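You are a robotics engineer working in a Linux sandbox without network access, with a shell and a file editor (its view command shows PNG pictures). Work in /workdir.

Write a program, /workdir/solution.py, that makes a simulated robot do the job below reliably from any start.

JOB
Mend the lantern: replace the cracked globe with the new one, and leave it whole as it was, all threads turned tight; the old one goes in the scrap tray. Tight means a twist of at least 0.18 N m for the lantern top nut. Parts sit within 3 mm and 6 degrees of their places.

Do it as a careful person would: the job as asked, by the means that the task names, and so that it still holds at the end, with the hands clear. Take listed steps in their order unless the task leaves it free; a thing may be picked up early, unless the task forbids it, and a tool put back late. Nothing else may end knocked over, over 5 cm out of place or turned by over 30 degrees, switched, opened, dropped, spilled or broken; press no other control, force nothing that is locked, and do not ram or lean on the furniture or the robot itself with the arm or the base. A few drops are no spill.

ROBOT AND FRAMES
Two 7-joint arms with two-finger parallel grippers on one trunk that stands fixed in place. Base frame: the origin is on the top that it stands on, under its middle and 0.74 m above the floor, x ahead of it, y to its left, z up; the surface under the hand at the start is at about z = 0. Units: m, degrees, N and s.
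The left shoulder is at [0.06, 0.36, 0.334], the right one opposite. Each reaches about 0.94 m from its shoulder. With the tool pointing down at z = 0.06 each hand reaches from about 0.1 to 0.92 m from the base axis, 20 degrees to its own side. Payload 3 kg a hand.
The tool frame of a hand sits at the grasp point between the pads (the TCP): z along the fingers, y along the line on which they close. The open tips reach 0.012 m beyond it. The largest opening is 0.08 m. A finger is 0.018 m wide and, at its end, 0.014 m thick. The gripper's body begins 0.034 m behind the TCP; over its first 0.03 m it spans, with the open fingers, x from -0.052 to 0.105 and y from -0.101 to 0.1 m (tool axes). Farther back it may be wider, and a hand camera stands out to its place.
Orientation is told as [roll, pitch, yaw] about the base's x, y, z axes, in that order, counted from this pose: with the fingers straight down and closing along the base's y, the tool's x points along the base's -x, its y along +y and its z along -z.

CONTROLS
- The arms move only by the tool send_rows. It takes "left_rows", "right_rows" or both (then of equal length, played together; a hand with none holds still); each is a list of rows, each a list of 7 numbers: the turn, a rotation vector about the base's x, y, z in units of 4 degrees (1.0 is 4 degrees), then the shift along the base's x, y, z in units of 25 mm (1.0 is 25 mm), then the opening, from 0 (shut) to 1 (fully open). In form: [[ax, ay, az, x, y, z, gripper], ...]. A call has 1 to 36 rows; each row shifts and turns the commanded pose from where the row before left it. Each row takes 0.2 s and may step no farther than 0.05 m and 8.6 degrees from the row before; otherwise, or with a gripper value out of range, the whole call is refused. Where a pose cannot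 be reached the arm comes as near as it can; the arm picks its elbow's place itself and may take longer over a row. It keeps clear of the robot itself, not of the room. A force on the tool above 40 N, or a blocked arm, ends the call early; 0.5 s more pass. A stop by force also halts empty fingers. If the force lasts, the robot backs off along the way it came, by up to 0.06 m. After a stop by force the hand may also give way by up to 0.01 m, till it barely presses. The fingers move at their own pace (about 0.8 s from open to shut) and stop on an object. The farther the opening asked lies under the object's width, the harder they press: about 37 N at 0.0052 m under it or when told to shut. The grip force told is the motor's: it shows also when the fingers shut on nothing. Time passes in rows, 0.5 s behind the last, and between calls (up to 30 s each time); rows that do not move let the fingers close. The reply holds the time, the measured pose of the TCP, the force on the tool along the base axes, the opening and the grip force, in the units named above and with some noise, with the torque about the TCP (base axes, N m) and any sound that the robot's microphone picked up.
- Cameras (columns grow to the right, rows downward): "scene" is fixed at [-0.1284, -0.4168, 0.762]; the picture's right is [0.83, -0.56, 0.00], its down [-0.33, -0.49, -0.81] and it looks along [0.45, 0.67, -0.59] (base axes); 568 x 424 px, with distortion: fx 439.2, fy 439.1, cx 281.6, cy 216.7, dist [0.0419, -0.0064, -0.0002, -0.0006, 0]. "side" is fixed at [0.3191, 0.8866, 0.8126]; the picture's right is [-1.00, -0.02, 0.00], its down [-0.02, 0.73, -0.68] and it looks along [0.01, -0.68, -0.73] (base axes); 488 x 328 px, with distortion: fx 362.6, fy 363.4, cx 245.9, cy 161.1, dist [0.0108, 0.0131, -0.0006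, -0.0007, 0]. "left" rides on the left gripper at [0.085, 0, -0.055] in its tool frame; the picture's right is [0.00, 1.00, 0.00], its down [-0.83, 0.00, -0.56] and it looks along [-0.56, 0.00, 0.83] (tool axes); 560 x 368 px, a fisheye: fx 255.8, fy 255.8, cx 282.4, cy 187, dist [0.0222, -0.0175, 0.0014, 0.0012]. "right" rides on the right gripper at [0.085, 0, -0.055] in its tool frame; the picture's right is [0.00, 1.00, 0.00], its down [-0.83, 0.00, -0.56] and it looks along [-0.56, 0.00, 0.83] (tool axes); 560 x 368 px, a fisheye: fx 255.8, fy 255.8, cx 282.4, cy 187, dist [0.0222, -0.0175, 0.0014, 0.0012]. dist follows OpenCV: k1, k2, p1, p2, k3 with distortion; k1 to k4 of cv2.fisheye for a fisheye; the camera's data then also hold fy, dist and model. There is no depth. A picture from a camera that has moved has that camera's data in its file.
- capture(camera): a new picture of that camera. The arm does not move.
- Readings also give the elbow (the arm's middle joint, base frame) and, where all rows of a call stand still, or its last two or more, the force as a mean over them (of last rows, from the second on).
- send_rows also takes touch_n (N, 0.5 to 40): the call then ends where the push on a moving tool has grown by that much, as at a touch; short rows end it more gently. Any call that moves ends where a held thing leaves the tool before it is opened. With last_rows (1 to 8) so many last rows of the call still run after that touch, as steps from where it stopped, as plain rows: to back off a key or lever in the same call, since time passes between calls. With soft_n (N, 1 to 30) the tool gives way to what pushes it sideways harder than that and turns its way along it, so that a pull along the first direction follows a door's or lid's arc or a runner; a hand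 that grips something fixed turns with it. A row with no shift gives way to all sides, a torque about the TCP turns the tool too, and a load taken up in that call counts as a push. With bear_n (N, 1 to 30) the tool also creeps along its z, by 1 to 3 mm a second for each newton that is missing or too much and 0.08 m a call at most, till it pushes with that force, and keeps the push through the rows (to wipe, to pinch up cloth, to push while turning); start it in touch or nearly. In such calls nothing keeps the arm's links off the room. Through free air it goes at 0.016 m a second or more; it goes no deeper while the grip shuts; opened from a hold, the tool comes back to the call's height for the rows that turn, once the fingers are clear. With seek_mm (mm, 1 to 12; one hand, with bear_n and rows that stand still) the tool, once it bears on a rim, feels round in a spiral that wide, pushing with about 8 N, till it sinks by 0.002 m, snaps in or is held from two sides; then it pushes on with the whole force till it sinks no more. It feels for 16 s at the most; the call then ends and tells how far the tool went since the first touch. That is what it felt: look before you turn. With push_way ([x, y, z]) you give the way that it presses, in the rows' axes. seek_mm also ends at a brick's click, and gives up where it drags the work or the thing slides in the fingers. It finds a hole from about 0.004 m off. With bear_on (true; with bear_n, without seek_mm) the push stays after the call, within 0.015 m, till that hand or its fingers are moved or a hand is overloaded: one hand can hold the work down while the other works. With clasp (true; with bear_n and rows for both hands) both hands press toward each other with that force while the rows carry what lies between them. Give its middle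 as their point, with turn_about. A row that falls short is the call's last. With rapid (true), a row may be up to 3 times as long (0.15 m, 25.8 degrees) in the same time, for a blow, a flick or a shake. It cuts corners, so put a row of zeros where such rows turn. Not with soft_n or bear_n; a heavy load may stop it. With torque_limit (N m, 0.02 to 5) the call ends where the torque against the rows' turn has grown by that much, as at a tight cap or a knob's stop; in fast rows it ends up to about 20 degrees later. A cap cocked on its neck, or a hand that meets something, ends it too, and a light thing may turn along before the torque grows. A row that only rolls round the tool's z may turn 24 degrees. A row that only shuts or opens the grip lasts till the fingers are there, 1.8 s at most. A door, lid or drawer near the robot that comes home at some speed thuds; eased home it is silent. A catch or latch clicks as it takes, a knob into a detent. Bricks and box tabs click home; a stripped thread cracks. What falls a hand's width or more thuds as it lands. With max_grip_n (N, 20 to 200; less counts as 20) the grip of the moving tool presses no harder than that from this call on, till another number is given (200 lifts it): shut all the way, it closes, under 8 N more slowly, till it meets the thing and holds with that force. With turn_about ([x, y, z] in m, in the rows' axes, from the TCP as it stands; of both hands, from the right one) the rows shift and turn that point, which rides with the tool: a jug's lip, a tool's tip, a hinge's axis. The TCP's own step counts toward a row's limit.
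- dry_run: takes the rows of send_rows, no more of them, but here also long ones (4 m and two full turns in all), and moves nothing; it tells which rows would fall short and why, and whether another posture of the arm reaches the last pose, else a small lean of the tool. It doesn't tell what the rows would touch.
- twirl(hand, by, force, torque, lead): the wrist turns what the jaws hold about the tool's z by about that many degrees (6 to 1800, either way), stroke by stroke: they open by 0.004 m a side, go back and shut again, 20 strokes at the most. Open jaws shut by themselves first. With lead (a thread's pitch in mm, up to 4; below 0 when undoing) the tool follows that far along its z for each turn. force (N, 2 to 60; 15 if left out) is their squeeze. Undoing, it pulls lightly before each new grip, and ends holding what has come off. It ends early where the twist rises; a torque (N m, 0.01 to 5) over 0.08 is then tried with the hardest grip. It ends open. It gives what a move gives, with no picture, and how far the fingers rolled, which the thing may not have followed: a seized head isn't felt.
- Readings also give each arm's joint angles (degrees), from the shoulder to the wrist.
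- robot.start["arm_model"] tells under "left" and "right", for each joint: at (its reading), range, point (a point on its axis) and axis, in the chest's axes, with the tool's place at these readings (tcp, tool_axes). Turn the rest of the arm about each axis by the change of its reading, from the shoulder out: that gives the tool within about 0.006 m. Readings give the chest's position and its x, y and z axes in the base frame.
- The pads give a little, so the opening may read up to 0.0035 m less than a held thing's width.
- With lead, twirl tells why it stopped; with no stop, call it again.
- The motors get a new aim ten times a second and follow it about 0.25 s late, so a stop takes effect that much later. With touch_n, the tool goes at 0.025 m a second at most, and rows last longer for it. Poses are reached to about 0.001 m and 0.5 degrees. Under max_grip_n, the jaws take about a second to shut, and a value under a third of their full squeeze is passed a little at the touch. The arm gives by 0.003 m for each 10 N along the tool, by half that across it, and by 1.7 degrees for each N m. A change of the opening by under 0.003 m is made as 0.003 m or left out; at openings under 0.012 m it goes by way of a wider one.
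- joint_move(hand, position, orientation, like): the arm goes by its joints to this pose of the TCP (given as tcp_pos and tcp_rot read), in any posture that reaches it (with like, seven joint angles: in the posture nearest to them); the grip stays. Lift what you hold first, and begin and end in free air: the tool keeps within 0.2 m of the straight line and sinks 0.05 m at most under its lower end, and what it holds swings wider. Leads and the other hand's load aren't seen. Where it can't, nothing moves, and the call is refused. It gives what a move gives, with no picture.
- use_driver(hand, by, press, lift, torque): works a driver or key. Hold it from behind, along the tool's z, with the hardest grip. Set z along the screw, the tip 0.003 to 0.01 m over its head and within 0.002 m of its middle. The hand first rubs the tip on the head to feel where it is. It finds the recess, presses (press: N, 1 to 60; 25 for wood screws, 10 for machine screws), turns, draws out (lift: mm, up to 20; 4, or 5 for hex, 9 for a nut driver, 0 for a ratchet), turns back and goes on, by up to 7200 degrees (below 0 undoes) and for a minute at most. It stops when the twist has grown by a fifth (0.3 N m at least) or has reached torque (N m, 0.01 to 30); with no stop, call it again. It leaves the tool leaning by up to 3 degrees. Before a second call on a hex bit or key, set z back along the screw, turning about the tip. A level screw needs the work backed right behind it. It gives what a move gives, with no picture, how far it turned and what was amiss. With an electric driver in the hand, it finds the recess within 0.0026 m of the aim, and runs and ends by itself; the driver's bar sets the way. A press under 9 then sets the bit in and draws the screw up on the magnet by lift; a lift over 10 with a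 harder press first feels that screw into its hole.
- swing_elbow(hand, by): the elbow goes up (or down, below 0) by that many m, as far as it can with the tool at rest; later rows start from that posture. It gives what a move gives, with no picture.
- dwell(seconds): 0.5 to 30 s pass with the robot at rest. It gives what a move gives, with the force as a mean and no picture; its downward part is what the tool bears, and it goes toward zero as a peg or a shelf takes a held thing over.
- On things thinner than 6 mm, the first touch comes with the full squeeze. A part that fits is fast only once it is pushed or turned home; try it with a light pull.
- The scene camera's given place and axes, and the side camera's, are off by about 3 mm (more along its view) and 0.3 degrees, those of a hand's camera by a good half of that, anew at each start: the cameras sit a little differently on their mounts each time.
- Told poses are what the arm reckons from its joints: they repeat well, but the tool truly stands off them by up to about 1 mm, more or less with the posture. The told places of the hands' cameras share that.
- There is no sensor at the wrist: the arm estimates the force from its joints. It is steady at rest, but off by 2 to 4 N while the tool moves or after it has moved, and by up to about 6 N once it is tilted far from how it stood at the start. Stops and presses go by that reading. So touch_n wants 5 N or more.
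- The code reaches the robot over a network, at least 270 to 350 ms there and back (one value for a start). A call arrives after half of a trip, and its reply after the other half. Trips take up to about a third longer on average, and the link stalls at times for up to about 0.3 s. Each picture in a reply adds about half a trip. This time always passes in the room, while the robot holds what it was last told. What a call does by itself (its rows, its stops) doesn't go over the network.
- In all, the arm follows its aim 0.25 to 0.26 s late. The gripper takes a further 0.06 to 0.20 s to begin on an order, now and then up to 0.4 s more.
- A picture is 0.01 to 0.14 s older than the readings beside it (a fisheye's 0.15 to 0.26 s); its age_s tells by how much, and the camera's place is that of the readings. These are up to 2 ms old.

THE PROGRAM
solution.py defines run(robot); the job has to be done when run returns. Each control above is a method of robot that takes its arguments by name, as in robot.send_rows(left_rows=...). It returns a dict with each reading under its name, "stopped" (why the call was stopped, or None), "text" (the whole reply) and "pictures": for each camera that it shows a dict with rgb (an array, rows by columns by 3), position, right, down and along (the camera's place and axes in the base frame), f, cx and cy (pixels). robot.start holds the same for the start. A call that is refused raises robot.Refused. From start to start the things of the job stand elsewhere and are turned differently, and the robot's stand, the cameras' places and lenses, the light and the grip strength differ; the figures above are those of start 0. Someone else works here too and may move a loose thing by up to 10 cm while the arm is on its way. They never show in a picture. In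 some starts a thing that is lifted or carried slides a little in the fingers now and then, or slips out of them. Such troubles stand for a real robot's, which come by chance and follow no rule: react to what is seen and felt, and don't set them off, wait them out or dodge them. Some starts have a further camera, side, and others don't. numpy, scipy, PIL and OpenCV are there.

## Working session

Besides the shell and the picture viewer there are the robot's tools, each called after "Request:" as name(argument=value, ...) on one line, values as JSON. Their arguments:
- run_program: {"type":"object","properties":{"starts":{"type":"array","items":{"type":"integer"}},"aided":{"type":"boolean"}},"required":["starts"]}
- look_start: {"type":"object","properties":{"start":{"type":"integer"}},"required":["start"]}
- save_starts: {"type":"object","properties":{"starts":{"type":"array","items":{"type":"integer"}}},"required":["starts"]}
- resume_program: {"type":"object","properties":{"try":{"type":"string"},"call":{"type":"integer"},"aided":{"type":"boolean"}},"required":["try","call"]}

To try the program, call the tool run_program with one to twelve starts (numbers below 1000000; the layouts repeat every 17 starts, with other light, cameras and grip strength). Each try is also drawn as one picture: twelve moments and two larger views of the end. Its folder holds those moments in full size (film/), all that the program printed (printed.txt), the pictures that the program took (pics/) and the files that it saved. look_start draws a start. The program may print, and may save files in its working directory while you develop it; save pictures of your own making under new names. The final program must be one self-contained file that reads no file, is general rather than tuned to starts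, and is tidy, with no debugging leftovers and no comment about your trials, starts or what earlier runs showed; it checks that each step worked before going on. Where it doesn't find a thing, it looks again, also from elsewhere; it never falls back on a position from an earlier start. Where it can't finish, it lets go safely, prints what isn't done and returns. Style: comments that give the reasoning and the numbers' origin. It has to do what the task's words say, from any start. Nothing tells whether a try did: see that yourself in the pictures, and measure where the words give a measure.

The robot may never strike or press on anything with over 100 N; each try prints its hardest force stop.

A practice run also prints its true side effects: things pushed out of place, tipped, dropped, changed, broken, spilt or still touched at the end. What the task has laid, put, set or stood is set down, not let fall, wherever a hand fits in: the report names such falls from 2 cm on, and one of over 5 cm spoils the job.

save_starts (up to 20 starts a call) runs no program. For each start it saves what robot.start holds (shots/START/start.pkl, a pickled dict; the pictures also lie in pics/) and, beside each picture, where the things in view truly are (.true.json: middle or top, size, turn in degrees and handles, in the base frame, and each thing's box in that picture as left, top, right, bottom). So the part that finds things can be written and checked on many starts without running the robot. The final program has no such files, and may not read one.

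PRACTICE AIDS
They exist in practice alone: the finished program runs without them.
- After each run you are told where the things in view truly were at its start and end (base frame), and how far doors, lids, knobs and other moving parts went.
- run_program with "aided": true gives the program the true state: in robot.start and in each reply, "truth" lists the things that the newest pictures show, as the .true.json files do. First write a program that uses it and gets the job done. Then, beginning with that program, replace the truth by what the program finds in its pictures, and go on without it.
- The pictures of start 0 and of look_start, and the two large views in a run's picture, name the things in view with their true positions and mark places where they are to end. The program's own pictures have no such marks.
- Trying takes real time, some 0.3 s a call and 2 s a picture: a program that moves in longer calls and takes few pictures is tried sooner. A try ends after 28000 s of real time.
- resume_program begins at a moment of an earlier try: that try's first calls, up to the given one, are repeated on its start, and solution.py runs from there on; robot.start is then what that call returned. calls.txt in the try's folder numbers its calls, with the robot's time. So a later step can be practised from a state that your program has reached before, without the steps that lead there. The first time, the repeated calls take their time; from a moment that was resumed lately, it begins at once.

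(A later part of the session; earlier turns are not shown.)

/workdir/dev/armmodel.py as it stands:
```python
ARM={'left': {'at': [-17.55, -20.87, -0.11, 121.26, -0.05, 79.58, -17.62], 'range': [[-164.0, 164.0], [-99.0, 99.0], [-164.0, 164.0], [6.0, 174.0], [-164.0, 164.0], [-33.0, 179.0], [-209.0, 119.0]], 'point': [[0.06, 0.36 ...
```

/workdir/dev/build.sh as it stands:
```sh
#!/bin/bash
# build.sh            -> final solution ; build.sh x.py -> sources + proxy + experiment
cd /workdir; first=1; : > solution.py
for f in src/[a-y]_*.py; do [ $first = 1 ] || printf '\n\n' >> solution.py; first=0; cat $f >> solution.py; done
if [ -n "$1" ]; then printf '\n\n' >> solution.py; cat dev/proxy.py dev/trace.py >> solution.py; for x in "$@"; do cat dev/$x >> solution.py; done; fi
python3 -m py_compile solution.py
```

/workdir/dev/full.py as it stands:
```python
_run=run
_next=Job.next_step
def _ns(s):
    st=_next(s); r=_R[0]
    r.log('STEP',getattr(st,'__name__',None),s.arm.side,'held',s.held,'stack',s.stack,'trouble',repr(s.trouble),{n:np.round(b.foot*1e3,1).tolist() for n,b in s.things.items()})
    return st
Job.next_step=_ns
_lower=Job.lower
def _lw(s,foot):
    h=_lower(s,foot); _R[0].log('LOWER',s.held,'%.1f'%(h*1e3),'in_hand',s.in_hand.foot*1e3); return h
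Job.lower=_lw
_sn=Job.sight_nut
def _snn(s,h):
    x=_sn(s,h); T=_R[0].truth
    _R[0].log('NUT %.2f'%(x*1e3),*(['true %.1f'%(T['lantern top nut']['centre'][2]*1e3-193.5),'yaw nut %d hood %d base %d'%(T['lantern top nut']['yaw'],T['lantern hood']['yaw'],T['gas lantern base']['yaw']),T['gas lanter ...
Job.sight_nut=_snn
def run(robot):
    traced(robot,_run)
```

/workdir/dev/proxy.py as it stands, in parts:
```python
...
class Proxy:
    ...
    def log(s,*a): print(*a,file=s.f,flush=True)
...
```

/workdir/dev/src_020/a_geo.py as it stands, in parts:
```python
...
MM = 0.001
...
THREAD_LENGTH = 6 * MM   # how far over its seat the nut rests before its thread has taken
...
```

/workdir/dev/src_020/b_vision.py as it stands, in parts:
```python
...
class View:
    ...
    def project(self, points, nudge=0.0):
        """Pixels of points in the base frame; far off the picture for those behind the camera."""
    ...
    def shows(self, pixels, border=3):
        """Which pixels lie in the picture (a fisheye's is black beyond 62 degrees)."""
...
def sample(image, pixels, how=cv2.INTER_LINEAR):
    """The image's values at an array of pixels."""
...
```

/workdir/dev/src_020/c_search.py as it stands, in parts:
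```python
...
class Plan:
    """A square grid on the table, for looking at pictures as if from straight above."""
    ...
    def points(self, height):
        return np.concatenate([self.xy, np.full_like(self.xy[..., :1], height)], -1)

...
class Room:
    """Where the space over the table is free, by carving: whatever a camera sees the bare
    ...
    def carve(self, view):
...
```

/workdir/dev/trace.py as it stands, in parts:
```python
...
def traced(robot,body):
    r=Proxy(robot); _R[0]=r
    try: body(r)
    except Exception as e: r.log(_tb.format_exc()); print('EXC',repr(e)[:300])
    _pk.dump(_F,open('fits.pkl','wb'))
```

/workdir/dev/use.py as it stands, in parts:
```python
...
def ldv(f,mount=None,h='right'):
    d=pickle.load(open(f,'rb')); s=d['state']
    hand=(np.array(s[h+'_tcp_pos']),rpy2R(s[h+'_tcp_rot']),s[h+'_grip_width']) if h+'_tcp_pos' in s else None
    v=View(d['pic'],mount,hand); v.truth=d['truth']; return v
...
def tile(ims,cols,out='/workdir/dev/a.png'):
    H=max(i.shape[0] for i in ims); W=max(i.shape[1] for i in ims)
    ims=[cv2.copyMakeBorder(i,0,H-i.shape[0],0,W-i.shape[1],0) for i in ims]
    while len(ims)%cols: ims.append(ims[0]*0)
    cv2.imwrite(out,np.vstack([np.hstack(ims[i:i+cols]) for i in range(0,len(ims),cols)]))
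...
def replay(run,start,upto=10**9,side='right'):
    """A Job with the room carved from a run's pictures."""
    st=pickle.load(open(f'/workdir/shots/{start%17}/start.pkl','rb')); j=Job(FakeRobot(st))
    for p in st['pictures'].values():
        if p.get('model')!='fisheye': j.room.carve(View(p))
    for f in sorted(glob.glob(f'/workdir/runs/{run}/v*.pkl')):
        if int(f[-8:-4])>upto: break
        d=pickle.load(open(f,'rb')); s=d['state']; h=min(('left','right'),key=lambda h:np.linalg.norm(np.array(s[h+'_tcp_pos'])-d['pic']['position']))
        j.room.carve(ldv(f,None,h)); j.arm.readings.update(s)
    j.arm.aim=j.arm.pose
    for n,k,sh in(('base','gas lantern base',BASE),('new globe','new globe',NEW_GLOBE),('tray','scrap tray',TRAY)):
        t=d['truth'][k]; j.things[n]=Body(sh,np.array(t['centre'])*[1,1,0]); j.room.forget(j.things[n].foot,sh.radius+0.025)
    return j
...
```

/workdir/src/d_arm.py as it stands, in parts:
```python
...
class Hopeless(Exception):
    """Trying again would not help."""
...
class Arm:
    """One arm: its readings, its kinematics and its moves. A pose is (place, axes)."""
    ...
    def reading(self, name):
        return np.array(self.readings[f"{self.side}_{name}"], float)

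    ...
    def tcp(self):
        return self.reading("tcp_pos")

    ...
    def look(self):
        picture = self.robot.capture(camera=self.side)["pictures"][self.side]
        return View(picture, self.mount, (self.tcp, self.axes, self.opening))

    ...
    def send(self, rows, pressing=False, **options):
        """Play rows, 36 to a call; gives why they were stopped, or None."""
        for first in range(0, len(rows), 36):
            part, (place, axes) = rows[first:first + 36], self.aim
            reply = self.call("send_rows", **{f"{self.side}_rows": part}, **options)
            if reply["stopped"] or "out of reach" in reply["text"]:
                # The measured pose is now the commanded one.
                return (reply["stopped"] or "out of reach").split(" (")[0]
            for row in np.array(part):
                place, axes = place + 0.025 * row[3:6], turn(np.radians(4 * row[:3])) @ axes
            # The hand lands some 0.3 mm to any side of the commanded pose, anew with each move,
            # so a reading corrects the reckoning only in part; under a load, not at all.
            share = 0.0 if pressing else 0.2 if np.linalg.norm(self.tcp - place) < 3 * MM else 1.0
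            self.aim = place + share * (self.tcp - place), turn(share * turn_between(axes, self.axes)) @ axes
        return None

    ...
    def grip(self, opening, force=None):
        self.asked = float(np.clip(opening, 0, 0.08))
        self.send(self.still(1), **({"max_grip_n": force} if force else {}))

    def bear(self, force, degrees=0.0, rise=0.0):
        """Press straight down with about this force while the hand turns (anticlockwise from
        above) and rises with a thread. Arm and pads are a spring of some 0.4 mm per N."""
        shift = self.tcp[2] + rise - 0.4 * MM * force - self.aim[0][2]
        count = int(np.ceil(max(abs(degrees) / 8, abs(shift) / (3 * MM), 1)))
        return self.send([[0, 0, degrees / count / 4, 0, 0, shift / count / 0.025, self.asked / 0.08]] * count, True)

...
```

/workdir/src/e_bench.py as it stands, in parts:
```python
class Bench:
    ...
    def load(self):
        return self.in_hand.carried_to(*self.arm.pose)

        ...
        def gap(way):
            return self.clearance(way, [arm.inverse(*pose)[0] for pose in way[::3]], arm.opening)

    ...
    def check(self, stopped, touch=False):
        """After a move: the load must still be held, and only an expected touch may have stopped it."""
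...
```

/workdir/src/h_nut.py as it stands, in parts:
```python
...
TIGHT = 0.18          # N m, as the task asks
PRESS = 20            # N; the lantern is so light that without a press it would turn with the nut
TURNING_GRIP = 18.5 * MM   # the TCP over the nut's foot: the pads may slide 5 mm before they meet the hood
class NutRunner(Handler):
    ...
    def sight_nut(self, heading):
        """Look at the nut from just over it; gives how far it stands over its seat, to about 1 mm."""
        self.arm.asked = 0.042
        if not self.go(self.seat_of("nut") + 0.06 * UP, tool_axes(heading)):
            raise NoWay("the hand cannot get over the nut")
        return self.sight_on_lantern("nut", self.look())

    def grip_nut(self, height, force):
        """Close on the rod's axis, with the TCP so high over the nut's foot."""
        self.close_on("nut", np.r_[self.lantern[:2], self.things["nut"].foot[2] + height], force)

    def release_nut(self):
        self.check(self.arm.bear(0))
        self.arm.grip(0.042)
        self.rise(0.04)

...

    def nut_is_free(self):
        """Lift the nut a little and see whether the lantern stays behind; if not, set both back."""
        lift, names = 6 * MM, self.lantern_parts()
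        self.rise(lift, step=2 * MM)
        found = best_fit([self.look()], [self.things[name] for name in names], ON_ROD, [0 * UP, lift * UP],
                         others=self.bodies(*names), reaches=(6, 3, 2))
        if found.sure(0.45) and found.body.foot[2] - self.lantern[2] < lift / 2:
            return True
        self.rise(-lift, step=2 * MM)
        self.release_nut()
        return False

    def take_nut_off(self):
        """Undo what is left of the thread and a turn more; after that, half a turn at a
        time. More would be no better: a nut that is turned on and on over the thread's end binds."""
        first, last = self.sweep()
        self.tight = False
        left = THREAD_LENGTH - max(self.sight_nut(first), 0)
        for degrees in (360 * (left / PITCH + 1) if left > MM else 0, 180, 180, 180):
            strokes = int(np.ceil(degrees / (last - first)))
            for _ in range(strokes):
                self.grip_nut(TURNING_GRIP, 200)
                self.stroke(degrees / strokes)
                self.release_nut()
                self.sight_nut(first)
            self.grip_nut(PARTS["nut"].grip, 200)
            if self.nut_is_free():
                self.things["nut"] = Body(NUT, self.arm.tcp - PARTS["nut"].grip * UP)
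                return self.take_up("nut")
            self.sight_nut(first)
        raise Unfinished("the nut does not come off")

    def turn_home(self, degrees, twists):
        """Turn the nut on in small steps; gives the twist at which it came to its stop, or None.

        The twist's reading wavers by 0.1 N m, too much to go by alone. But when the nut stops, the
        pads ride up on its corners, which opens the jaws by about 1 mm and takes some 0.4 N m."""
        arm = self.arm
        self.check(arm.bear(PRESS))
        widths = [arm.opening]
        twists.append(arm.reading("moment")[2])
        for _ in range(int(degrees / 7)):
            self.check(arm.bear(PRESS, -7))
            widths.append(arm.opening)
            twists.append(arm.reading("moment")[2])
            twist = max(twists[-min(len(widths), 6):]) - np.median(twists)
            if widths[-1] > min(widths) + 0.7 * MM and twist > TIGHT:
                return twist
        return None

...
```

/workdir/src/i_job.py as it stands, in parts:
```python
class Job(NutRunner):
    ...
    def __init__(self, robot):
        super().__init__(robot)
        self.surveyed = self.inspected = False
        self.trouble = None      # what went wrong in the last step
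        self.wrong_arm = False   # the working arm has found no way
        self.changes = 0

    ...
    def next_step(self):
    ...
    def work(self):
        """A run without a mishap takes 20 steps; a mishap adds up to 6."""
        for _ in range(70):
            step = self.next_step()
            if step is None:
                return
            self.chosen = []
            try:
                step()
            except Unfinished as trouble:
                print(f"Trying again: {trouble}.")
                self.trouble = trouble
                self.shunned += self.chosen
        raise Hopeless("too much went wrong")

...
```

```bash
cd /workdir && for s in 34 35 36 38 39 40 41 42 43 44 45 48; do echo -n "S$s grip $(grep -m1 'max_grip_n.: 200' runs/023_start$s/log.txt | grep -o ' w [0-9.]* [0-9.]*') : "; grep -E "^NUT" runs/023_start$s/log.txt | awk '{printf "%s ",$11}'; echo; done; for s in 0 3 5 14; do echo -n "020 S$s $(grep -m1 'max_grip_n.: 200' runs/020_start$s/log.txt | grep -o ' w [0-9.]* [0-9.]*') : "; grep -E "^NUT" runs/020_start$s/log.txt | head -24 | awk '{printf "%s ",$11}'; echo; done; cat dev/e9.py | head -60
```

```text
S34 grip  w 0.0248 32.0 : -11 -10 -9 -9 -9 -9 -9 -9 -9 -9 -9 
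S35 grip  w 0.0248 32.4 : -42 -42 -41 -41 -41 -41 -41 -41 -41 -41 -41 
S36 grip  w 0.0246 32.5 : -153 -30 -30 -29 -29 -28 -28 -28 -27 -27 -27 
S38 grip  w 0.024 34.7 : -62 -61 -61 -61 -61 -61 -61 -61 -61 -61 -61 
S39 grip  w 0.0245 42.1 : 25 25 25 25 25 25 25 26 26 26 
S40 grip  w 0.0248 32.9 : -111 -105 -104 -103 -102 -102 -101 -101 -100 -100 -100 -99 -99 
S41 grip  w 0.0248 39.1 : -43 -37 -36 -36 -36 -36 -36 -35 -35 -35 -35 
S42 grip  w 0.0247 37.8 : -158 -143 -142 -140 -139 -138 -137 -135 -134 -133 -133 
S43 grip  w 0.024 40.0 : -138 -130 -129 -129 -128 -128 -127 -127 -127 -126 -126 
S44 grip  w 0.0241 42.9 : -71 -66 -65 -64 -63 -63 -61 -60 -60 -58 
S45 grip  w 0.0248 39.2 : -49 -39 -39 -38 -38 -37 -36 -36 -36 -35 -35 
S48 grip  w 0.0251 39.6 : -114 52 52 52 52 52 53 53 53 53 
020 S0  w 0.0248 36.9 : -11 -11 -11 -11 -11 -11 -11 -11 -10 -10 -10 -10 
020 S3  w 0.0243 32.4 : -60 -59 -58 -58 -58 -58 -58 -58 -58 -57 -57 -57 -57 -58 -58 -58 -58 -58 -58 -59 -59 -60 -60 -60 
020 S5  w 0.0243 38.9 : 25 29 30 31 32 33 34 35 36 37 38 38 -169 34 -146 -146 171 29 -73 -73 177 28 -76 -76 
020 S14  w 0.0246 42.8 : -114 -111 -110 -110 -109 -108 -107 -106 -105 -104 -103 -103 -103 -105 -106 -107 -108 -109 -110 -111 -112 -116 
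def run(robot):
    def body(r):
        j=Job(r); j.survey(); r.log({n:b.foot*1e3 for n,b in j.things.items()}); j.calibrate(); r.log('mount',j.arm.mount.error*1e3)
        j.undo_nut(); j.put_aside()
        for n in('hood','ring'): j.pick(n); j.put_aside()
        j.pick('old globe'); j.set_down(j.things['tray'].foot+TRAY_FLOOR*UP,['tray'])
        for n in('new globe','ring','hood'):
            (j.pick(n) if n!='new globe' else j.pick_new_globe()); r.log('SEAT',n,j.seat()); j.let_go(0.09 if 'globe' in n else 0.06); j.stack.append(n); j.set_lantern(j.lantern); v=j.look(); j.sight_lantern(v); fit([v],[j.things[n]],RESTING,others=j.bodies(n))
        j.pick('nut'); r.log('SEAT nut',j.seat()); j.look()
        _pk.dump(dict(things={n:(b.foot,b.axis) for n,b in j.things.items()},mount=j.arm.mount.error),open('state.pkl','wb'))
    traced(robot,body)
```

```bash
cd /workdir && python3 - <<'E'
def sub(f,a,b,n=1):
    s=open(f).read(); assert s.count(a)==n,(f,a,s.count(a)); open(f,'w').write(s.replace(a,b))
sub('src/d_arm.py','''(reply["stopped"] or "out of reach").split(" (")[0]''','''(reply["stopped"] or "out of reach").split(";")[0].split(": ")[-1]''')
E
cat > dev/e15.py <<'E'
def run(robot):
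    def body(r):
        st=dict(r.start); st['arm_model']=ARM; a=Arm(r,st,'right'); a.asked=0
        def rep(tag):
            a.look(); T=r.truth; n=T.get('lantern top nut'); b=T.get('gas lantern base')
            if n and b: r.log('R',tag,'z %.1f'%(a.tcp[2]*1e3),'F',a.reading('force'),'Mz',a.reading('moment')[2],'w %.1f'%(a.opening*1e3),'nut',n['yaw'],'base',b['centre'],b['yaw'],b['tilt'],'hood',T['lantern hood']['yaw'],'rel',(n['yaw']-b['yaw'])%360)
        rep('grip'); a.bear(PRESS); rep('press')
        for i in range(16):
            aim=a.aim; a.send([[0,0,2,0,0,0,0]],True); aim=a.aim; rep('turn %d'%(8*i+8)); a.aim=aim
    traced(robot,body)
E
sed -i 's/^        rep(.grip.); a.bear(PRESS); rep(.press.)/        rep("grip"); a.bear(PRESS); aim=a.aim; rep("press"); a.aim=aim/' dev/e15.py
dev/build.sh armmodel.py e15.py; sed -n 70,75p runs/023_start48/calls.txt | cut -c1-150; grep -n "def look" -A3 src/d_arm.py
```

```text
70 84.3 s send_rows
71 87.0 s send_rows
72 88.5 s send_rows
73 90.0 s send_rows
74 97.7 s send_rows
75 98.8 s send_rows
128:    def look(self):
129-        picture = self.robot.capture(camera=self.side)["pictures"][self.side]
130-        return View(picture, self.mount, (self.tcp, self.axes, self.opening))
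131-
```

Request:
resume_program(try="023_start48", call=72, aided=true)

```text
start 48: the program ran to its end; ended at 118 s after 35 calls; force stops 0; side effects: lamp nut is still touched; picture: runs/024_start48/film.png
truly, at the start (base frame, m): gas lantern base middle [0.236, 0.13, 0.099], turned -114.0 degrees; new globe middle [0.267, 0.216, 0.035], turned -122.0 degrees; vent ring middle [0.236, 0.13, 0.152], turned -114.0 degrees; lantern hood middle [0.236, 0.13, 0.174], turned -114.0 degrees; lantern top nut middle [0.236, 0.13, 0.193], turned -114.0 degrees; cracked globe middle [0.236, 0.13, 0.112], turned -114.0 degrees; scrap tray top [0.22, -0.21, 0.004], turned -90.0 degrees; leaflet middle [0.516, 0.277, 0.133], turned -98.0 degrees
truly, at the end (base frame, m): gas lantern base middle [0.237, 0.132, 0.099], turned -108.0 degrees; new globe middle [0.267, 0.216, 0.035], turned -122.0 degrees; vent ring middle [0.236, 0.132, 0.152], turned -107.0 degrees; lantern hood middle [0.236, 0.132, 0.175], turned -107.0 degrees; lantern top nut middle [0.237, 0.132, 0.194], turned -1.0 degrees; cracked globe middle [0.236, 0.132, 0.112], turned -107.0 degrees; scrap tray top [0.22, -0.21, 0.004], turned -90.0 degrees; leaflet middle [0.516, 0.277, 0.133], turned -98.0 degrees; scrap tray middle [0.22, -0.21, 0.015], turned -90.0 degrees
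```

```bash
cd /workdir && d=$(ls -d runs/* | tail -1); echo $d; grep "^R" $d/log.txt
```

```text
runs/024_start48
R grip z 204.8 F [-2.  -2.3 -1.4] Mz 0.27 w 25.1 nut -114.0 base [0.236, 0.13, 0.099] -114.0 0 hood -114.0 rel 0.0
R press z 204.8 F [-4.  -7.9 18.4] Mz 0.28 w 25.1 nut -114.0 base [0.236, 0.131, 0.099] -114.0 0 hood -114.0 rel 0.0
R turn 8 z 203.0 F [-3.6 -7.4 14.1] Mz 0.23 w 24.5 nut -114.0 base [0.236, 0.131, 0.099] -114.0 0 hood -114.0 rel 0.0
R turn 16 z 202.1 F [-1.9 -4.9 12.1] Mz -0.07 w 24.2 nut -113.0 base [0.236, 0.131, 0.099] -113.0 0 hood -113.0 rel 0.0
R turn 24 z 201.3 F [-2.1 -1.   8.2] Mz -0.19 w 24.2 nut -106.0 base [0.237, 0.132, 0.099] -108.0 0 hood -108.0 rel 2.0
R turn 32 z 201.3 F [-0.2  0.1  6.5] Mz -0.15 w 24.2 nut -99.0 base [0.237, 0.132, 0.099] -108.0 0 hood -107.0 rel 9.0
R turn 40 z 201.2 F [-1.8 -1.   6.6] Mz -0.11 w 24.2 nut -91.0 base [0.237, 0.132, 0.099] -108.0 0 hood -107.0 rel 17.0
R turn 48 z 201.2 F [-2.4 -0.7  7.4] Mz 0.04 w 24.2 nut -83.0 base [0.237, 0.132, 0.099] -108.0 0 hood -107.0 rel 25.0
R turn 56 z 201.2 F [-1.3 -1.   7.3] Mz 0.09 w 24.2 nut -74.0 base [0.237, 0.132, 0.099] -108.0 0 hood -107.0 rel 34.0
R turn 64 z 201.1 F [-1.4 -0.9  7.7] Mz 0.05 w 24.2 nut -66.0 base [0.237, 0.132, 0.099] -108.0 0 hood -107.0 rel 42.0
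R turn 72 z 201.1 F [-1.6 -0.4  7.3] Mz 0.11 w 24.2 nut -58.0 base [0.237, 0.132, 0.099] -108.0 0 hood -107.0 rel 50.0
R turn 80 z 201.2 F [-0.9  0.2  7.2] Mz 0.06 w 24.2 nut -49.0 base [0.237, 0.132, 0.099] -108.0 0 hood -107.0 rel 59.0
R turn 88 z 201.1 F [-1.7  0.3  7. ] Mz 0.15 w 24.2 nut -41.0 base [0.237, 0.132, 0.099] -108.0 0 hood -107.0 rel 67.0
R turn 96 z 201.2 F [-0.7  0.4  7.4] Mz 0.11 w 24.2 nut -33.0 base [0.237, 0.132, 0.099] -108.0 0 hood -107.0 rel 75.0
R turn 104 z 201.1 F [-0.9 -0.4  7.4] Mz 0.06 w 24.2 nut -25.0 base [0.237, 0.132, 0.099] -108.0 0 hood -107.0 rel 83.0
R turn 112 z 201.1 F [-0.5  0.1  8. ] Mz 0.06 w 24.2 nut -17.0 base [0.237, 0.132, 0.099] -108.0 0 hood -107.0 rel 91.0
R turn 120 z 201.1 F [-0.7  1.4  7.3] Mz 0.0 w 24.2 nut -9.0 base [0.237, 0.132, 0.099] -108.0 0 hood -107.0 rel 99.0
R turn 128 z 201.1 F [-0.7 -0.3  8.9] Mz 0.06 w 24.2 nut -1.0 base [0.237, 0.132, 0.099] -108.0 0 hood -107.0 rel 107.0
```

```bash
cd /workdir && python3 - <<'E'
import re,numpy as np
for s in (3,14,5):
    L=open(f'runs/020_start{s}/log.txt').read().split('\n'); on=False; cur=[]; out=[]
    for l in L:
        if l.startswith('STEP'): on='tighten' in l
        m=re.match(r"\d+ t[\d.]+ send_rows r 1  \[(.*?)\] \[.*?\] F \[(.*?)\] Mz (\S+) w (\S+) (\S+)",l)
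        if on and m and float(m[2].split(',')[2])>8: cur.append((float(m[3]),float(m[4])*1e3,float(m[1].split(',')[2])*1e3))
        elif cur: out.append(np.array(cur)); cur=[]
    for a in out:
        r=np.convolve(a[:,0],np.ones(6)/6,'valid') if len(a)>=6 else a[:,0]
        print(s,len(a),'med %.2f sd %.2f run6 %.2f..%.2f'%(np.median(a[:,0]),a[:,0].std(),r.min(),r.max()),'z %.1f->%.1f'%(a[0,2],a[-1,2]),'last',' '.join('%.2f/%.1f'%(x,w) for x,w,_ in a[-7:]))
E
```

```text
3 38 med 0.01 sd 0.08 run6 -0.06..0.10 z 207.1->202.7 last -0.03/25.2 0.06/25.2 -0.10/25.2 -0.07/25.2 0.06/25.2 -0.02/25.2 0.13/25.2
3 38 med 0.01 sd 0.08 run6 -0.09..0.07 z 207.3->206.3 last 0.05/24.0 0.00/24.0 0.01/24.0 0.07/24.0 0.14/24.0 0.03/24.0 0.04/24.0
3 38 med -0.01 sd 0.07 run6 -0.08..0.06 z 206.3->205.7 last -0.06/24.6 -0.02/24.6 -0.03/24.3 -0.02/24.3 0.09/24.3 0.05/24.3 0.08/24.3
3 9 med 0.10 sd 0.15 run6 0.08..0.21 z 204.9->199.5 last 0.10/25.2 0.05/24.9 -0.05/24.3 0.27/24.3 0.35/24.3 0.24/24.3 0.41/25.2
3 38 med -0.01 sd 0.07 run6 -0.07..0.04 z 206.4->202.4 last 0.03/24.3 -0.03/24.3 -0.01/24.3 -0.03/24.3 -0.14/24.3 0.16/24.3 -0.03/24.3
3 38 med -0.06 sd 0.07 run6 -0.10..0.01 z 206.4->205.6 last -0.09/24.6 -0.01/24.6 0.02/24.6 0.03/24.6 -0.15/24.6 0.11/24.6 0.09/24.6
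3 10 med 0.15 sd 0.14 run6 0.13..0.27 z 205.0->199.5 last 0.15/25.2 0.10/24.9 0.33/24.3 0.23/24.3 0.49/24.3 0.33/24.9 0.15/25.2
14 38 med -0.06 sd 0.09 run6 -0.18..0.00 z 207.0->206.1 last -0.06/24.2 -0.24/24.2 -0.11/24.2 -0.21/24.2 -0.22/24.2 -0.16/24.2 -0.13/24.2
14 9 med 0.15 sd 0.14 run6 0.10..0.20 z 206.1->206.3 last 0.15/24.2 0.05/24.2 0.21/24.2 0.31/24.2 0.21/24.6 0.24/24.8 0.00/25.1
```

```bash
cd /workdir && python3 - <<'E'
def sub(f,a,b,n=1):
    s=open(f).read(); assert s.count(a)==n,(f,a,s.count(a)); open(f,'w').write(s.replace(a,b))
f='src/h_nut.py'
sub(f,'''    def nut_is_free(self):''','''    def ease(self, degrees, force):
        """Turn by a few degrees under the press. Where the nut resists, the pads slip round it and
        so slide down, which takes the press away; then the grip is first taken anew."""
        arm = self.arm
        if arm.tcp[2] < self.things["nut"].foot[2] + TURNING_GRIP - 2.5 * MM:
            self.check(arm.bear(0))
            arm.grip(0.032)
            self.grip_nut(TURNING_GRIP, force)
            self.check(arm.bear(PRESS))
        self.check(arm.bear(PRESS, degrees))

    def break_loose(self):
        """The pads may slip by 30 degrees before they bite, and the thread binds over 30 more."""
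        self.grip_nut(TURNING_GRIP, 200)
        self.check(self.arm.bear(PRESS))
        for _ in range(12):
            self.ease(7, 200)
        self.release_nut()

    def nut_is_free(self):''')
sub(f,'''        for degrees in (360 * (left''','''        if left > THREAD_LENGTH - 2 * MM:
            self.break_loose()
            self.sight_nut(first)
        for degrees in (360 * (left''')
sub(f,'''pads ride up on its corners, which opens the jaws by about 1 mm and takes some 0.4 N m."""''',
'''pads ride up on its corners, which opens the jaws by about 1 mm and takes some 0.4 N m. Should
        the lantern turn along instead, the twist stays high, and a mean of six readings shows it."""''')
sub(f,'''            self.check(arm.bear(PRESS, -7))
''','''            self.ease(-7, 32)
''')
sub(f,'''            twist = max(twists[-min(len(widths), 6):]) - np.median(twists)
            if widths[-1] > min(widths) + 0.7 * MM and twist > TIGHT:
                return twist
''','''            latest = np.array(twists[-min(len(widths), 6):]) - np.median(twists[:40])
            riding = widths[-1] > min(widths) + 0.7 * MM and latest.max() > TIGHT
            if riding or latest.sum() / 6 > TIGHT + 0.05:
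                return latest.max()
''')
f='src/i_job.py'
sub(f,'''        for _ in range(70):
            step = self.next_step()
            if step is None:
                return
''','''        for _ in range(90):
            step = self.next_step()
            if step is None:
                return
''')
sub(f,'''                print(f"Trying again: {trouble}.")
                self.trouble = trouble
''','''                if self.troubles.count(str(trouble)) == 4:
                    raise Hopeless(f"again and again {trouble}") from trouble
                print(f"Trying again: {trouble}.")
                self.troubles.append(str(trouble))
                self.trouble = trouble
''')
sub(f,'''        self.wrong_arm = False   #''','''        self.troubles = []       # all that went wrong so far, in words
        self.wrong_arm = False   #''')
E
python3 dev/lint.py; dev/build.sh full.py
```

```text
(no output)
```

Request:
run_program(starts=[48,36,34], aided=true)

```text
start 48: the program ran to its end; ended at 1322 s after 832 calls; force stops 0; side effects: none; picture: runs/025_start48/film.png
truly, at the start (base frame, m): gas lantern base middle [0.236, 0.13, 0.099], turned -114.0 degrees; new globe middle [0.267, 0.216, 0.035], turned -122.0 degrees; vent ring middle [0.236, 0.13, 0.152], turned -114.0 degrees; lantern hood middle [0.236, 0.13, 0.174], turned -114.0 degrees; lantern top nut middle [0.236, 0.13, 0.193], turned -114.0 degrees; cracked globe middle [0.236, 0.13, 0.112], turned -114.0 degrees; scrap tray top [0.22, -0.21, 0.004], turned -90.0 degrees; leaflet middle [0.516, 0.277, 0.133], turned -98.0 degrees
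truly, at the end (base frame, m): gas lantern base middle [0.239, 0.134, 0.099], turned -114.0 degrees; new globe middle [0.239, 0.134, 0.112], turned -123.0 degrees; vent ring middle [0.239, 0.134, 0.151], turned -112.0 degrees; lantern hood middle [0.239, 0.134, 0.174], turned -121.0 degrees; lantern top nut middle [0.239, 0.134, 0.193], turned -153.0 degrees; cracked globe middle [0.224, -0.211, 0.039], turned -50.0 degrees; scrap tray top [0.22, -0.21, 0.004], turned -90.0 degrees; leaflet middle [0.516, 0.277, 0.133], turned -98.0 degrees
The nut is tight: it stood a twist of 0.21 and then of 0.38 N m.
Done: the lantern is whole with the new globe, and the old globe is in the tray.

start 36: the program ran to its end; ended at 1086 s after 686 calls; force stops 0; side effects: none; picture: runs/025_start36/film.png
truly, at the start (base frame, m): gas lantern base middle [0.207, 0.118, 0.099], turned -153.0 degrees; new globe middle [0.336, 0.104, 0.035], turned -125.0 degrees; vent ring middle [0.207, 0.118, 0.152], turned -153.0 degrees; lantern hood middle [0.207, 0.118, 0.174], turned -153.0 degrees; lantern top nut middle [0.207, 0.118, 0.193], turned -153.0 degrees; cracked globe middle [0.207, 0.118, 0.112], turned -153.0 degrees; scrap tray top [0.336, -0.091, 0.004], turned -63.0 degrees; leaflet middle [0.596, 0.244, 0.133], turned -94.0 degrees; scrap tray middle [0.336, -0.091, 0.015], turned -63.0 degrees
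truly, at the end (base frame, m): gas lantern base middle [0.216, 0.132, 0.099], turned -145.0 degrees; new globe middle [0.215, 0.131, 0.112], turned -162.0 degrees; lantern hood middle [0.215, 0.131, 0.174], turned -145.0 degrees; lantern top nut middle [0.216, 0.132, 0.193], turned 153.0 degrees; cracked globe middle [0.339, -0.093, 0.039], turned -167.0 degrees; scrap tray top [0.336, -0.091, 0.004], turned -63.0 degrees; scrap tray middle [0.336, -0.091, 0.015], turned -63.0 degrees; leaflet middle [0.596, 0.244, 0.133], turned -94.0 degrees
The nut is tight: it stood a twist of 0.43 and then of 0.53 N m.
Done: the lantern is whole with the new globe, and the old globe is in the tray.

start 34: the program ran to its end; ended at 1213 s after 774 calls; force stops 0; side effects: none; picture: runs/025_start34/film.png
truly, at the start (base frame, m): gas lantern base middle [0.329, 0.187, 0.099], turned -11.0 degrees; new globe middle [0.209, 0.178, 0.035], turned -62.0 degrees; vent ring middle [0.329, 0.187, 0.152], turned -11.0 degrees; lantern hood middle [0.329, 0.187, 0.174], turned -11.0 degrees; lantern top nut middle [0.329, 0.187, 0.193], turned -11.0 degrees; cracked globe middle [0.329, 0.187, 0.112], turned -11.0 degrees; scrap tray top [0.27, -0.06, 0.004], turned -90.0 degrees; leaflet middle [0.567, 0.426, 0.133], turned -78.0 degrees
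truly, at the end (base frame, m): gas lantern base middle [0.339, 0.19, 0.099], turned -17.0 degrees; new globe middle [0.34, 0.19, 0.112], turned -38.0 degrees; lantern hood middle [0.34, 0.19, 0.174], turned -21.0 degrees; lantern top nut middle [0.339, 0.19, 0.193], turned -75.0 degrees; cracked globe middle [0.294, -0.039, 0.039], turned -2.0 degrees; scrap tray top [0.27, -0.06, 0.004], turned -90.0 degrees; leaflet middle [0.567, 0.426, 0.133], turned -78.0 degrees
The nut is tight: it stood a twist of 0.41 and then of 0.40 N m.
Trying again: the old globe is not where it was.
Trying again: the right hand finds no clear way to [0.39 0.46 0.06].
Trying again: the left hand finds no clear way to [0.39 0.46 0.06].
Trying again: the right hand finds no clear way to [0.39 0.46 0.06].
Trying again: the left hand finds no clear way to [0.39 0.46 0.06].
Trying again: the right hand finds no clear way to [0.39 0.46 0.06].
Trying again: the left hand finds no clear way to [0.39 0.46 0.06].
Not done, as neither arm finds a way: the old globe is not in the tray.
```

```bash
cd /workdir && grep -ho "sound[^|]*" runs/025_*/log.txt runs/023_*/log.txt runs/020_*/log.txt | sed 's/[0-9.]\+/N/g' | sort | uniq -c; n=$(grep -n "STEP inspect" runs/025_start34/log.txt | head -1 | cut -d: -f1); T='cra' ; sed -n "$n,$((n+75))p" runs/025_start34/log.txt | grep -v dry | sed -E "s/ q \[.*\] / /; s/send_rows r//; s/tilt.*//" | sed -E "s/capture.*('cra': \([^)]*\)).*/cap \1/" | cut -c1-130; grep -n "LOWER old" -A6 runs/025_start34/log.txt | sed -E "s/capture.*('cra': \([^)]*\)).*/cap \1/" | cut -c1-150
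```

```text
STEP inspect right held None stack ['new globe', 'ring', 'hood', 'nut'] trouble None {'base': [340.7, 188.1, -0.3], 'tray': [271.3
664 t1056.4  18  [0.2841, -0.0158, 0.2469] [0.0, 20.6, 125.5] F [-1.0, 0.0, -2.3] Mz -0.02 w 0.0797 0.1 
666 t1058.5  4  [0.2723, -0.0603, 0.2463] [0.0, 25.3, 99.5] F [-1.1, 1.6, 0.4] Mz 0.1 w 0.0797 0.0 
668 t1060.4  4  [0.2722, -0.0605, 0.1125] [-0.1, 25.1, 99.5] F [-1.3, -0.3, 0.2] Mz 0.11 w 0.0797 0.2 
669 cap 'cra': (294, -39, 39, -2, 0)
   fit ['OLD_GLOBE'] dof 3 share 0.28 192 at [270.85 -60.56   4.33] d [-0.82  0.46 -0.11] 
   fit ['OLD_GLOBE'] dof 3 share 0.26 192 at [276.28 -60.81   4.13] d [-0.4   0.21 -0.31] 
   fit ['OLD_GLOBE'] dof 3 share 0.22 193 at [271.91 -55.7    4.5 ] d [0.23 0.32 0.06] 
   fit ['OLD_GLOBE'] dof 3 share 0.26 192 at [266.16 -61.18   4.51] d [-0.52 -0.16  0.07] 
   fit ['OLD_GLOBE'] dof 3 share 0.31 193 at [271.52 -66.67   4.77] d [-0.16 -0.65  0.33] 
STEP back_off right held None stack ['new globe', 'ring', 'hood', 'nut'] trouble Unfinished('the old globe is not where it was') {
670 t1062.1  1  [0.2722, -0.0604, 0.113] [-0.2, 25.0, 99.5] F [-1.4, -0.6, 0.4] Mz 0.09 w 0.0797 0.1 
671 t1063.1  1  [0.2722, -0.0604, 0.113] [-0.2, 25.0, 99.5] F [-1.3, -0.6, 0.3] Mz 0.09 w 0.0797 0.1 
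672 t1064.5  3  [0.2719, -0.0604, 0.143] [-0.2, 24.9, 99.6] F [-1.1, 0.7, -2.4] Mz 0.0 w 0.0797 0.1 
STEP search right held None stack ['new globe', 'ring', 'hood', 'nut'] trouble None {'base': [340.7, 188.1, -0.3], 'tray': [271.3,
674 t1066.9  5  [0.2716, -0.0604, 0.3006] [-0.2, 24.9, 99.6] F [-0.7, 0.2, 0.3] Mz 0.03 w 0.0797 0.0 
676 t1068.8  4  [0.2718, -0.0601, 0.3001] [0.0, 0.2, 99.7] F [1.0, 0.8, -0.6] Mz -0.01 w 0.0797 0.1 
677 t1070.0 swing_elbow r 0 {'by': 0.2} [0.2716, -0.0603, 0.2998] [0.0, 0.3, 99.7] F [1.0, 0.8, -0.5] Mz -0.01 w 0.0797 0.3 right 
679 t1071.4  1  [0.2723, -0.0613, 0.3] [0.2, -0.2, 99.7] F [0.2, 1.7, -0.2] Mz 0.0 w 0.0797 0.0 
680 cap 'cra': (294, -39, 39, -2, 0)
682 t1073.4 swing_elbow r 0 {'by': 0.2} [0.2723, -0.0613, 0.2999] [0.2, -0.1, 99.7] F [0.2, 1.8, -0.2] Mz -0.01 w 0.0797 0.0 right
684 t1077.4  14  [0.2718, -0.0607, 0.3002] [0.0, -0.1, -150.1] F [0.5, 0.2, -1.6] Mz -0.01 w 0.0797 0.1 
685 t1078.8 swing_elbow r 0 {'by': 0.2} [0.2717, -0.0608, 0.3002] [0.0, -0.2, -150.2] F [1.1, -0.5, -1.3] Mz -0.03 w 0.0797 0.2 ri
687 t1080.2  1  [0.2717, -0.0608, 0.3003] [0.0, -0.1, -150.2] F [1.1, -0.4, -1.4] Mz -0.03 w 0.0797 0.2 
688 cap 'cra': (294, -39, 39, -2, 0)
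   fit ['OLD_GLOBE'] dof 3 share 0.71 48 at [388.18 457.67  -0.27] d [  0.68 -32.33  -0.27] 
   fit ['OLD_GLOBE'] dof 3 share 0.31 16 at [957.21 295.58  -0.04] d [-0.29 -6.92 -0.04] 
   fit ['OLD_GLOBE'] dof 3 share 0.40 184 at [301.79 -16.54   3.9 ] d [-3.21 -4.04 -0.1 ] 
   fit ['OLD_GLOBE'] dof 3 share 0.39 23 at [931.96 278.71  -0.07] d [-5.54 -6.29 -0.07] 
   fit ['OLD_GLOBE'] dof 4 share 0.50 16 at [345.4  477.36  27.89] d [ -7.1  -12.64  -0.11] 
   fit ['OLD_GLOBE'] dof 4 share 0.50 14 at [346.68 459.92  27.87] d [-10.51 -12.58  -0.13] 
   fit ['OLD_GLOBE'] dof 4 share 0.84 19 at [381.93 445.83  27.93] d [ 11.93 -13.86  -0.07] 
   fit ['OLD_GLOBE'] dof 4 share 0.94 18 at [382.8  445.99  27.93] d [-4.7  -9.01 -0.07] 
   fit ['OLD_GLOBE'] dof 4 share 0.50 20 at [430.97 461.34  27.98] d [25.97  1.66 -0.02] 
   fit ['OLD_GLOBE'] dof 4 share 0.57 23 at [432.73 465.92  27.93] d [14.92 -6.58 -0.07] 
   fit ['OLD_GLOBE'] dof 4 share 0.58 24 at [431.92 465.63  27.89] d [  9.42 -24.37  -0.11] 
   fit ['OLD_GLOBE'] dof 4 share 0.52 52 at [432.18 471.96  27.91] d [ 14.37 -35.54  -0.09] 
   fit ['OLD_GLOBE'] dof 4 share 0.65 34 at [402.1  530.12  28.06] d [-2.9   9.81  0.06] 
   fit ['OLD_GLOBE'] dof 4 share 0.68 34 at [398.75 530.74  28.06] d [11.25  5.74  0.06] 
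   fit ['OLD_GLOBE'] dof 4 share 0.40 35 at [359.97 523.96  28.  ] d [-10.03   3.64   0.  ] 
   fit ['OLD_GLOBE'] dof 4 share 0.57 37 at [353.41 515.42  28.  ] d [-3.78  7.92 -0.  ] 
   fit ['OLD_GLOBE'] dof 4 share 0.80 5 at [921.67 281.22  27.9 ] d [ -0.83 -21.28  -0.1 ] 
   fit ['OLD_GLOBE'] dof 4 share 0.50 10 at [926.05 279.58  27.96] d [-1.13 -5.42 -0.04] 
   fit ['OLD_GLOBE'] dof 4 share 0.55 11 at [929.72 275.17  27.97] d [-10.28   2.98  -0.03] 
   fit ['OLD_GLOBE'] dof 4 share 0.27 11 at [959.3  254.16  28.01] d [  1.8  -13.34   0.01] 
   fit ['OLD_GLOBE'] dof 4 share 0.39 18 at [971.08 255.15  27.89] d [ -3.92 -17.04  -0.11] 
   fit ['OLD_GLOBE'] dof 4 share 0.40 40 at [980.09 277.93  27.97] d [-7.72 -7.07 -0.03] 
   fit ['OLD_GLOBE'] dof 4 share 0.28 40 at [978.86 274.3   27.78] d [-13.64 -28.2   -0.22] 
   fit ['OLD_GLOBE'] dof 4 share 0.35 37 at [975.31 311.32  27.88] d [-12.5   -8.68  -0.12] 
   fit ['OLD_GLOBE'] dof 4 share 0.35 37 at [973.5  313.71  27.88] d [ -1.5  -19.1   -0.12] 
   fit ['OLD_GLOBE'] dof 4 share 0.63 27 at [947.24 334.5   27.95] d [-10.26  -3.    -0.05] 
   fit ['OLD_GLOBE'] dof 4 share 0.46 13 at [927.55 325.16  27.92] d [-12.45  -7.65  -0.08] 
   fit ['OLD_GLOBE'] dof 4 share 0.73 11 at [926.16 312.7   27.95] d [-1.03 -7.3  -0.05] 
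   fit ['OLD_GLOBE'] dof 4 share 0.44 167 at [265.88 -20.35  31.97] d [-4.12 -7.85 -0.03] 
   fit ['OLD_GLOBE'] dof 4 share 0.48 168 at [263.94 -24.68  31.8 ] d [-10.75   5.32  -0.2 ] 
   fit ['OLD_GLOBE'] dof 4 share 0.42 102 at [283.72 -47.31  31.97] d [-3.78 -4.5  -0.03] 
   fit ['OLD_GLOBE'] dof 4 share 0.51 104 at [306.47 -59.04  31.99] d [  1.47 -11.54  -0.01] 
   fit ['OLD_GLOBE'] dof 4 share 0.28 102 at [321.31 -47.87  31.99] d [-1.19 -5.06 -0.01] 
   fit ['OLD_GLOBE'] dof 4 share 0.45 105 at [338.62 -34.15  31.93] d [ 3.31 -4.15 -0.07] 
   fit ['OLD_GLOBE'] dof 4 share 0.34 106 at [338.59 -21.97  31.98] d [-1.41 -9.47 -0.02] 
   fit ['OLD_GLOBE'] dof 4 share 0.40 163 at [334.6   -4.3   32.02] d [-0.71 -9.3   0.02] 
   fit ['OLD_GLOBE'] dof 4 share 0.35 165 at [321.75  13.25  32.05] d [-0.75 -4.56  0.05] 
   fit ['OLD_GLOBE'] dof 4 share 0.44 164 at [302.97  20.54  32.04] d [-2.03 -1.96  0.04] 
   fit ['OLD_GLOBE'] dof 4 share 0.34 164 at [280.87  13.11  32.05] d [-6.63 -4.7   0.05] 
   fit ['OLD_GLOBE'] dof 4 share 0.47 169 at [264.98  -5.86  32.  ] d [ -9.71 -10.86  -0.  ] 
   fit ['OLD_GLOBE'] dof 4 share 0.62 8 at [905.23 279.83  28.  ] d [ 2.73 -5.17 -0.  ] 
396:LOWER old globe 1.2 in_hand [-40.35  -0.57  40.57]
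397-325 t527.6 send_rows r 1  [0.2718, -0.0607, 0.0623] [-0.3, 44.9, -20.6] F [0.8, 1.0, 1.1] Mz 0.14 w 0.0794 0.1 q [41, 18, -1, 144, 49, 56, 19] 
398-326 t529.6 send_rows r 6  [0.2717, -0.0609, 0.1122] [-0.3, 44.8, -20.6] F [1.4, 1.3, -0.5] Mz 0.2 w 0.0794 0.1 q [41, 10, -1, 146, 45, 60, 24] 
399-327 cap 'cra': (271, -59, 39, -2, 0)
400-   fit ['OLD_GLOBE'] dof 3 share 0.84 167 at [271.67 -61.02   4.44] d [0.1  0.39 0.44] tilt [0. 0.] sd [0.06 0.06 0.19]
401-STEP pick right held None stack [] trouble None {'base': [333.5, 185.0, 0.1], 'tray': [271.3, -61.3, 0.0], 'new globe': [207.8, 175.4, 0.4], 'nut'
402-328 dry every row is in reach
```

```bash
cd /workdir && grep -oE "^[0-9]+ capture.*'cra': \([^)]*\)" runs/025_start34/log.txt | sed -E "s/capture.*('cra': \([^)]*\))/\1/" | awk '$1>320' | uniq -f1 | head; ls runs/018_start12/ | tr '\n' ' '; cat > dev/t14.py <<'E'
exec(open('/workdir/dev/use.py').read())
ims=[]
for f in sorted(glob.glob('/workdir/runs/018_start12/v*.pkl')):
    v=ldv(f); t=v.truth.get('new globe')
    if t is None: continue
    c=np.array(t['centre']); px=v.project(c[None])[0]
    if not v.shows(px[None],20)[0]: continue
    print(f[-9:],c,t['yaw'],t['tilt'],v.told_place,px)
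    u,w=px.astype(int); im=cv2.copyMakeBorder(v.rgb.astype(np.uint8),50,50,50,50,0)[w:w+100,u:u+100,::-1]
    ims.append(cv2.resize(im,None,fx=3,fy=3,interpolation=cv2.INTER_CUBIC))
tile(ims[:8],4)
E
python3 dev/t14.py
```

```text
322 'cra': (270, -59, 88, -2, 0)
327 'cra': (271, -59, 39, -2, 0)
669 'cra': (294, -39, 39, -2, 0)
calls.txt film film.png fits.pkl log.txt pics printed.txt solution.py v0005.pkl v0012.pkl v0016.pkl v0020.pkl v0024.pkl v0028.pkl v0032.pkl v0039.pkl v0005.pkl [0.49 0.17 0.03] -11.0 90 [0.42 0.46 0.51] [142.36 156.14]
v0012.pkl [0.49 0.17 0.03] -11.0 90 [ 0.46 -0.13  0.47] [408.39 247.85]
v0016.pkl [0.49 0.17 0.03] -11.0 90 [ 0.28 -0.09  0.47] [290.14 321.97]
v0020.pkl [0.49 0.17 0.03] -11.0 90 [0.32 0.13 0.47] [214.   224.82]
v0024.pkl [0.49 0.17 0.03] -11.0 90 [ 0.41 -0.36  0.47] [508.06 196.2 ]
v0028.pkl [0.49 0.17 0.03] -11.0 90 [ 0.66 -0.36  0.47] [507.96  91.37]
v0039.pkl [0.49 0.17 0.03] -11.0 90 [0.12 0.   0.47] [128.48 270.1 ]
```

View /workdir/dev/a.png

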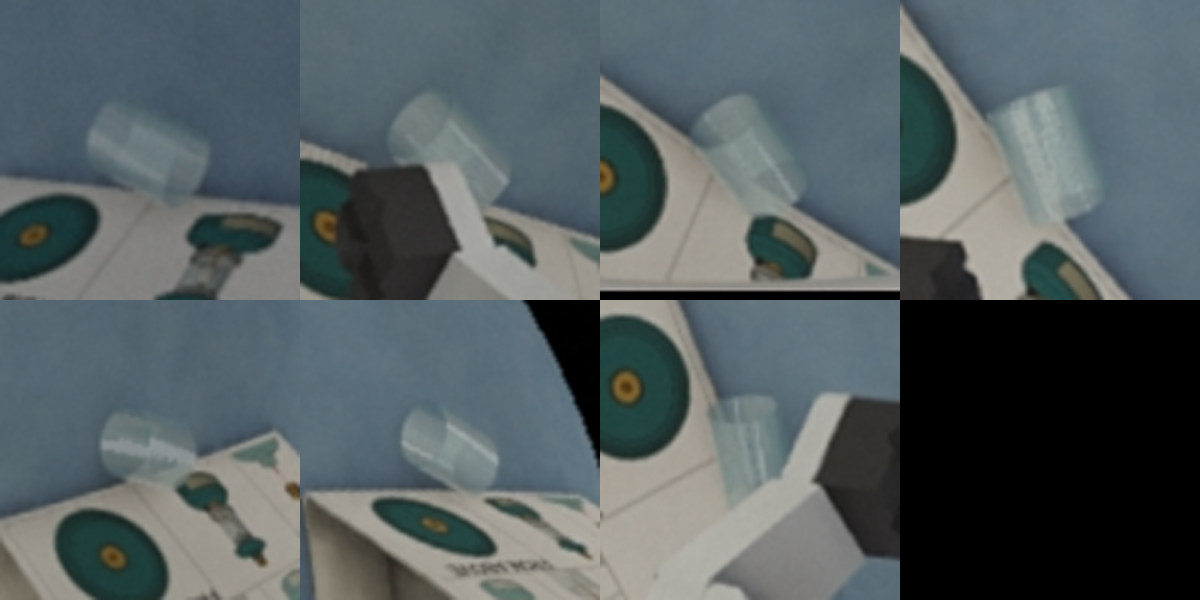

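```bash
cd /workdir && python3 - <<'E'
import json,glob
for s in (12,29,46,63,80):
    T={}
    for f in glob.glob(f'shots/{s}/pics/*.true.json'):
        d=json.load(open(f)); th=d['things'] if isinstance(d,dict) and 'things' in d else d
        for t in th:
            if 'centre' in t: T[t['name']]=t
    print(s,[{k:v for k,v in T[n].items() if k not in('box','name')} for n in ('new globe','leaflet') if n in T])
E
cat > dev/t15.py <<'E'
exec(open('/workdir/dev/use.py').read())
ims=[]
plan=Plan((0.5,0.18),0.2,MM)
for n in (20,5):
    v=ldv('/workdir/runs/018_start12/v%04d.pkl'%n); px=v.project(plan.points(0.0))
    im=sample(v.rgb,px).astype(np.uint8)[::-1,::-1,::-1].copy(); ims.append(im)
j=replay('018_start12',12)
j.room=Room()
st=pickle.load(open('/workdir/shots/12/start.pkl','rb'))
for f in sorted(glob.glob('/workdir/runs/018_start12/v*.pkl')):
    d=pickle.load(open(f,'rb')); s=d['state']; h=min(('left','right'),key=lambda h:np.linalg.norm(np.array(s[h+'_tcp_pos'])-d['pic']['position']))
    j.room.carve(ldv(f,None,h))
H=np.zeros(plan.xy.shape[:2])
for z in np.arange(0.004,0.28,0.004): H[j.room.gap(plan.points(z))<0]=z
ims.append(cv2.applyColorMap((H/0.28*255).astype(np.uint8)[::-1,::-1],cv2.COLORMAP_JET))
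tile(ims,3)
E
python3 dev/t15.py
```

```text
12 [{'centre': [0.486, 0.175, 0.028], 'size': [0.056, 0.056, 0.07], 'yaw': -11.0, 'tilt': 90, 'foot_top_z': [-0.007, 0.063]}, {'centre': [0.605, 0.242, 0.133], 'size': [0.42, 0.193, 0.265], 'yaw': -81.0, 'tilt': 0, 'foot_top_z': [0.0, 0.265]}]
29 [{'centre': [0.486, 0.175, 0.028], 'size': [0.056, 0.056, 0.07], 'yaw': -11.0, 'tilt': 90, 'foot_top_z': [-0.007, 0.063]}, {'centre': [0.605, 0.242, 0.133], 'size': [0.42, 0.193, 0.265], 'yaw': -81.0, 'tilt': 0, 'foot_top_z': [0.0, 0.265]}]
46 [{'centre': [0.486, 0.175, 0.028], 'size': [0.056, 0.056, 0.07], 'yaw': -11.0, 'tilt': 90, 'foot_top_z': [-0.007, 0.063]}, {'centre': [0.605, 0.242, 0.133], 'size': [0.42, 0.193, 0.265], 'yaw': -81.0, 'tilt': 0, 'foot_top_z': [0.0, 0.265]}]
63 [{'centre': [0.486, 0.175, 0.028], 'size': [0.056, 0.056, 0.07], 'yaw': -11.0, 'tilt': 90, 'foot_top_z': [-0.007, 0.063]}, {'centre': [0.605, 0.242, 0.133], 'size': [0.42, 0.193, 0.265], 'yaw': -81.0, 'tilt': 0, 'foot_top_z': [0.0, 0.265]}]
80 [{'centre': [0.486, 0.175, 0.028], 'size': [0.056, 0.056, 0.07], 'yaw': -11.0, 'tilt': 90, 'foot_top_z': [-0.007, 0.063]}, {'centre': [0.605, 0.242, 0.133], 'size': [0.42, 0.193, 0.265], 'yaw': -81.0, 'tilt': 0, 'foot_top_z': [0.0, 0.265]}]
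```

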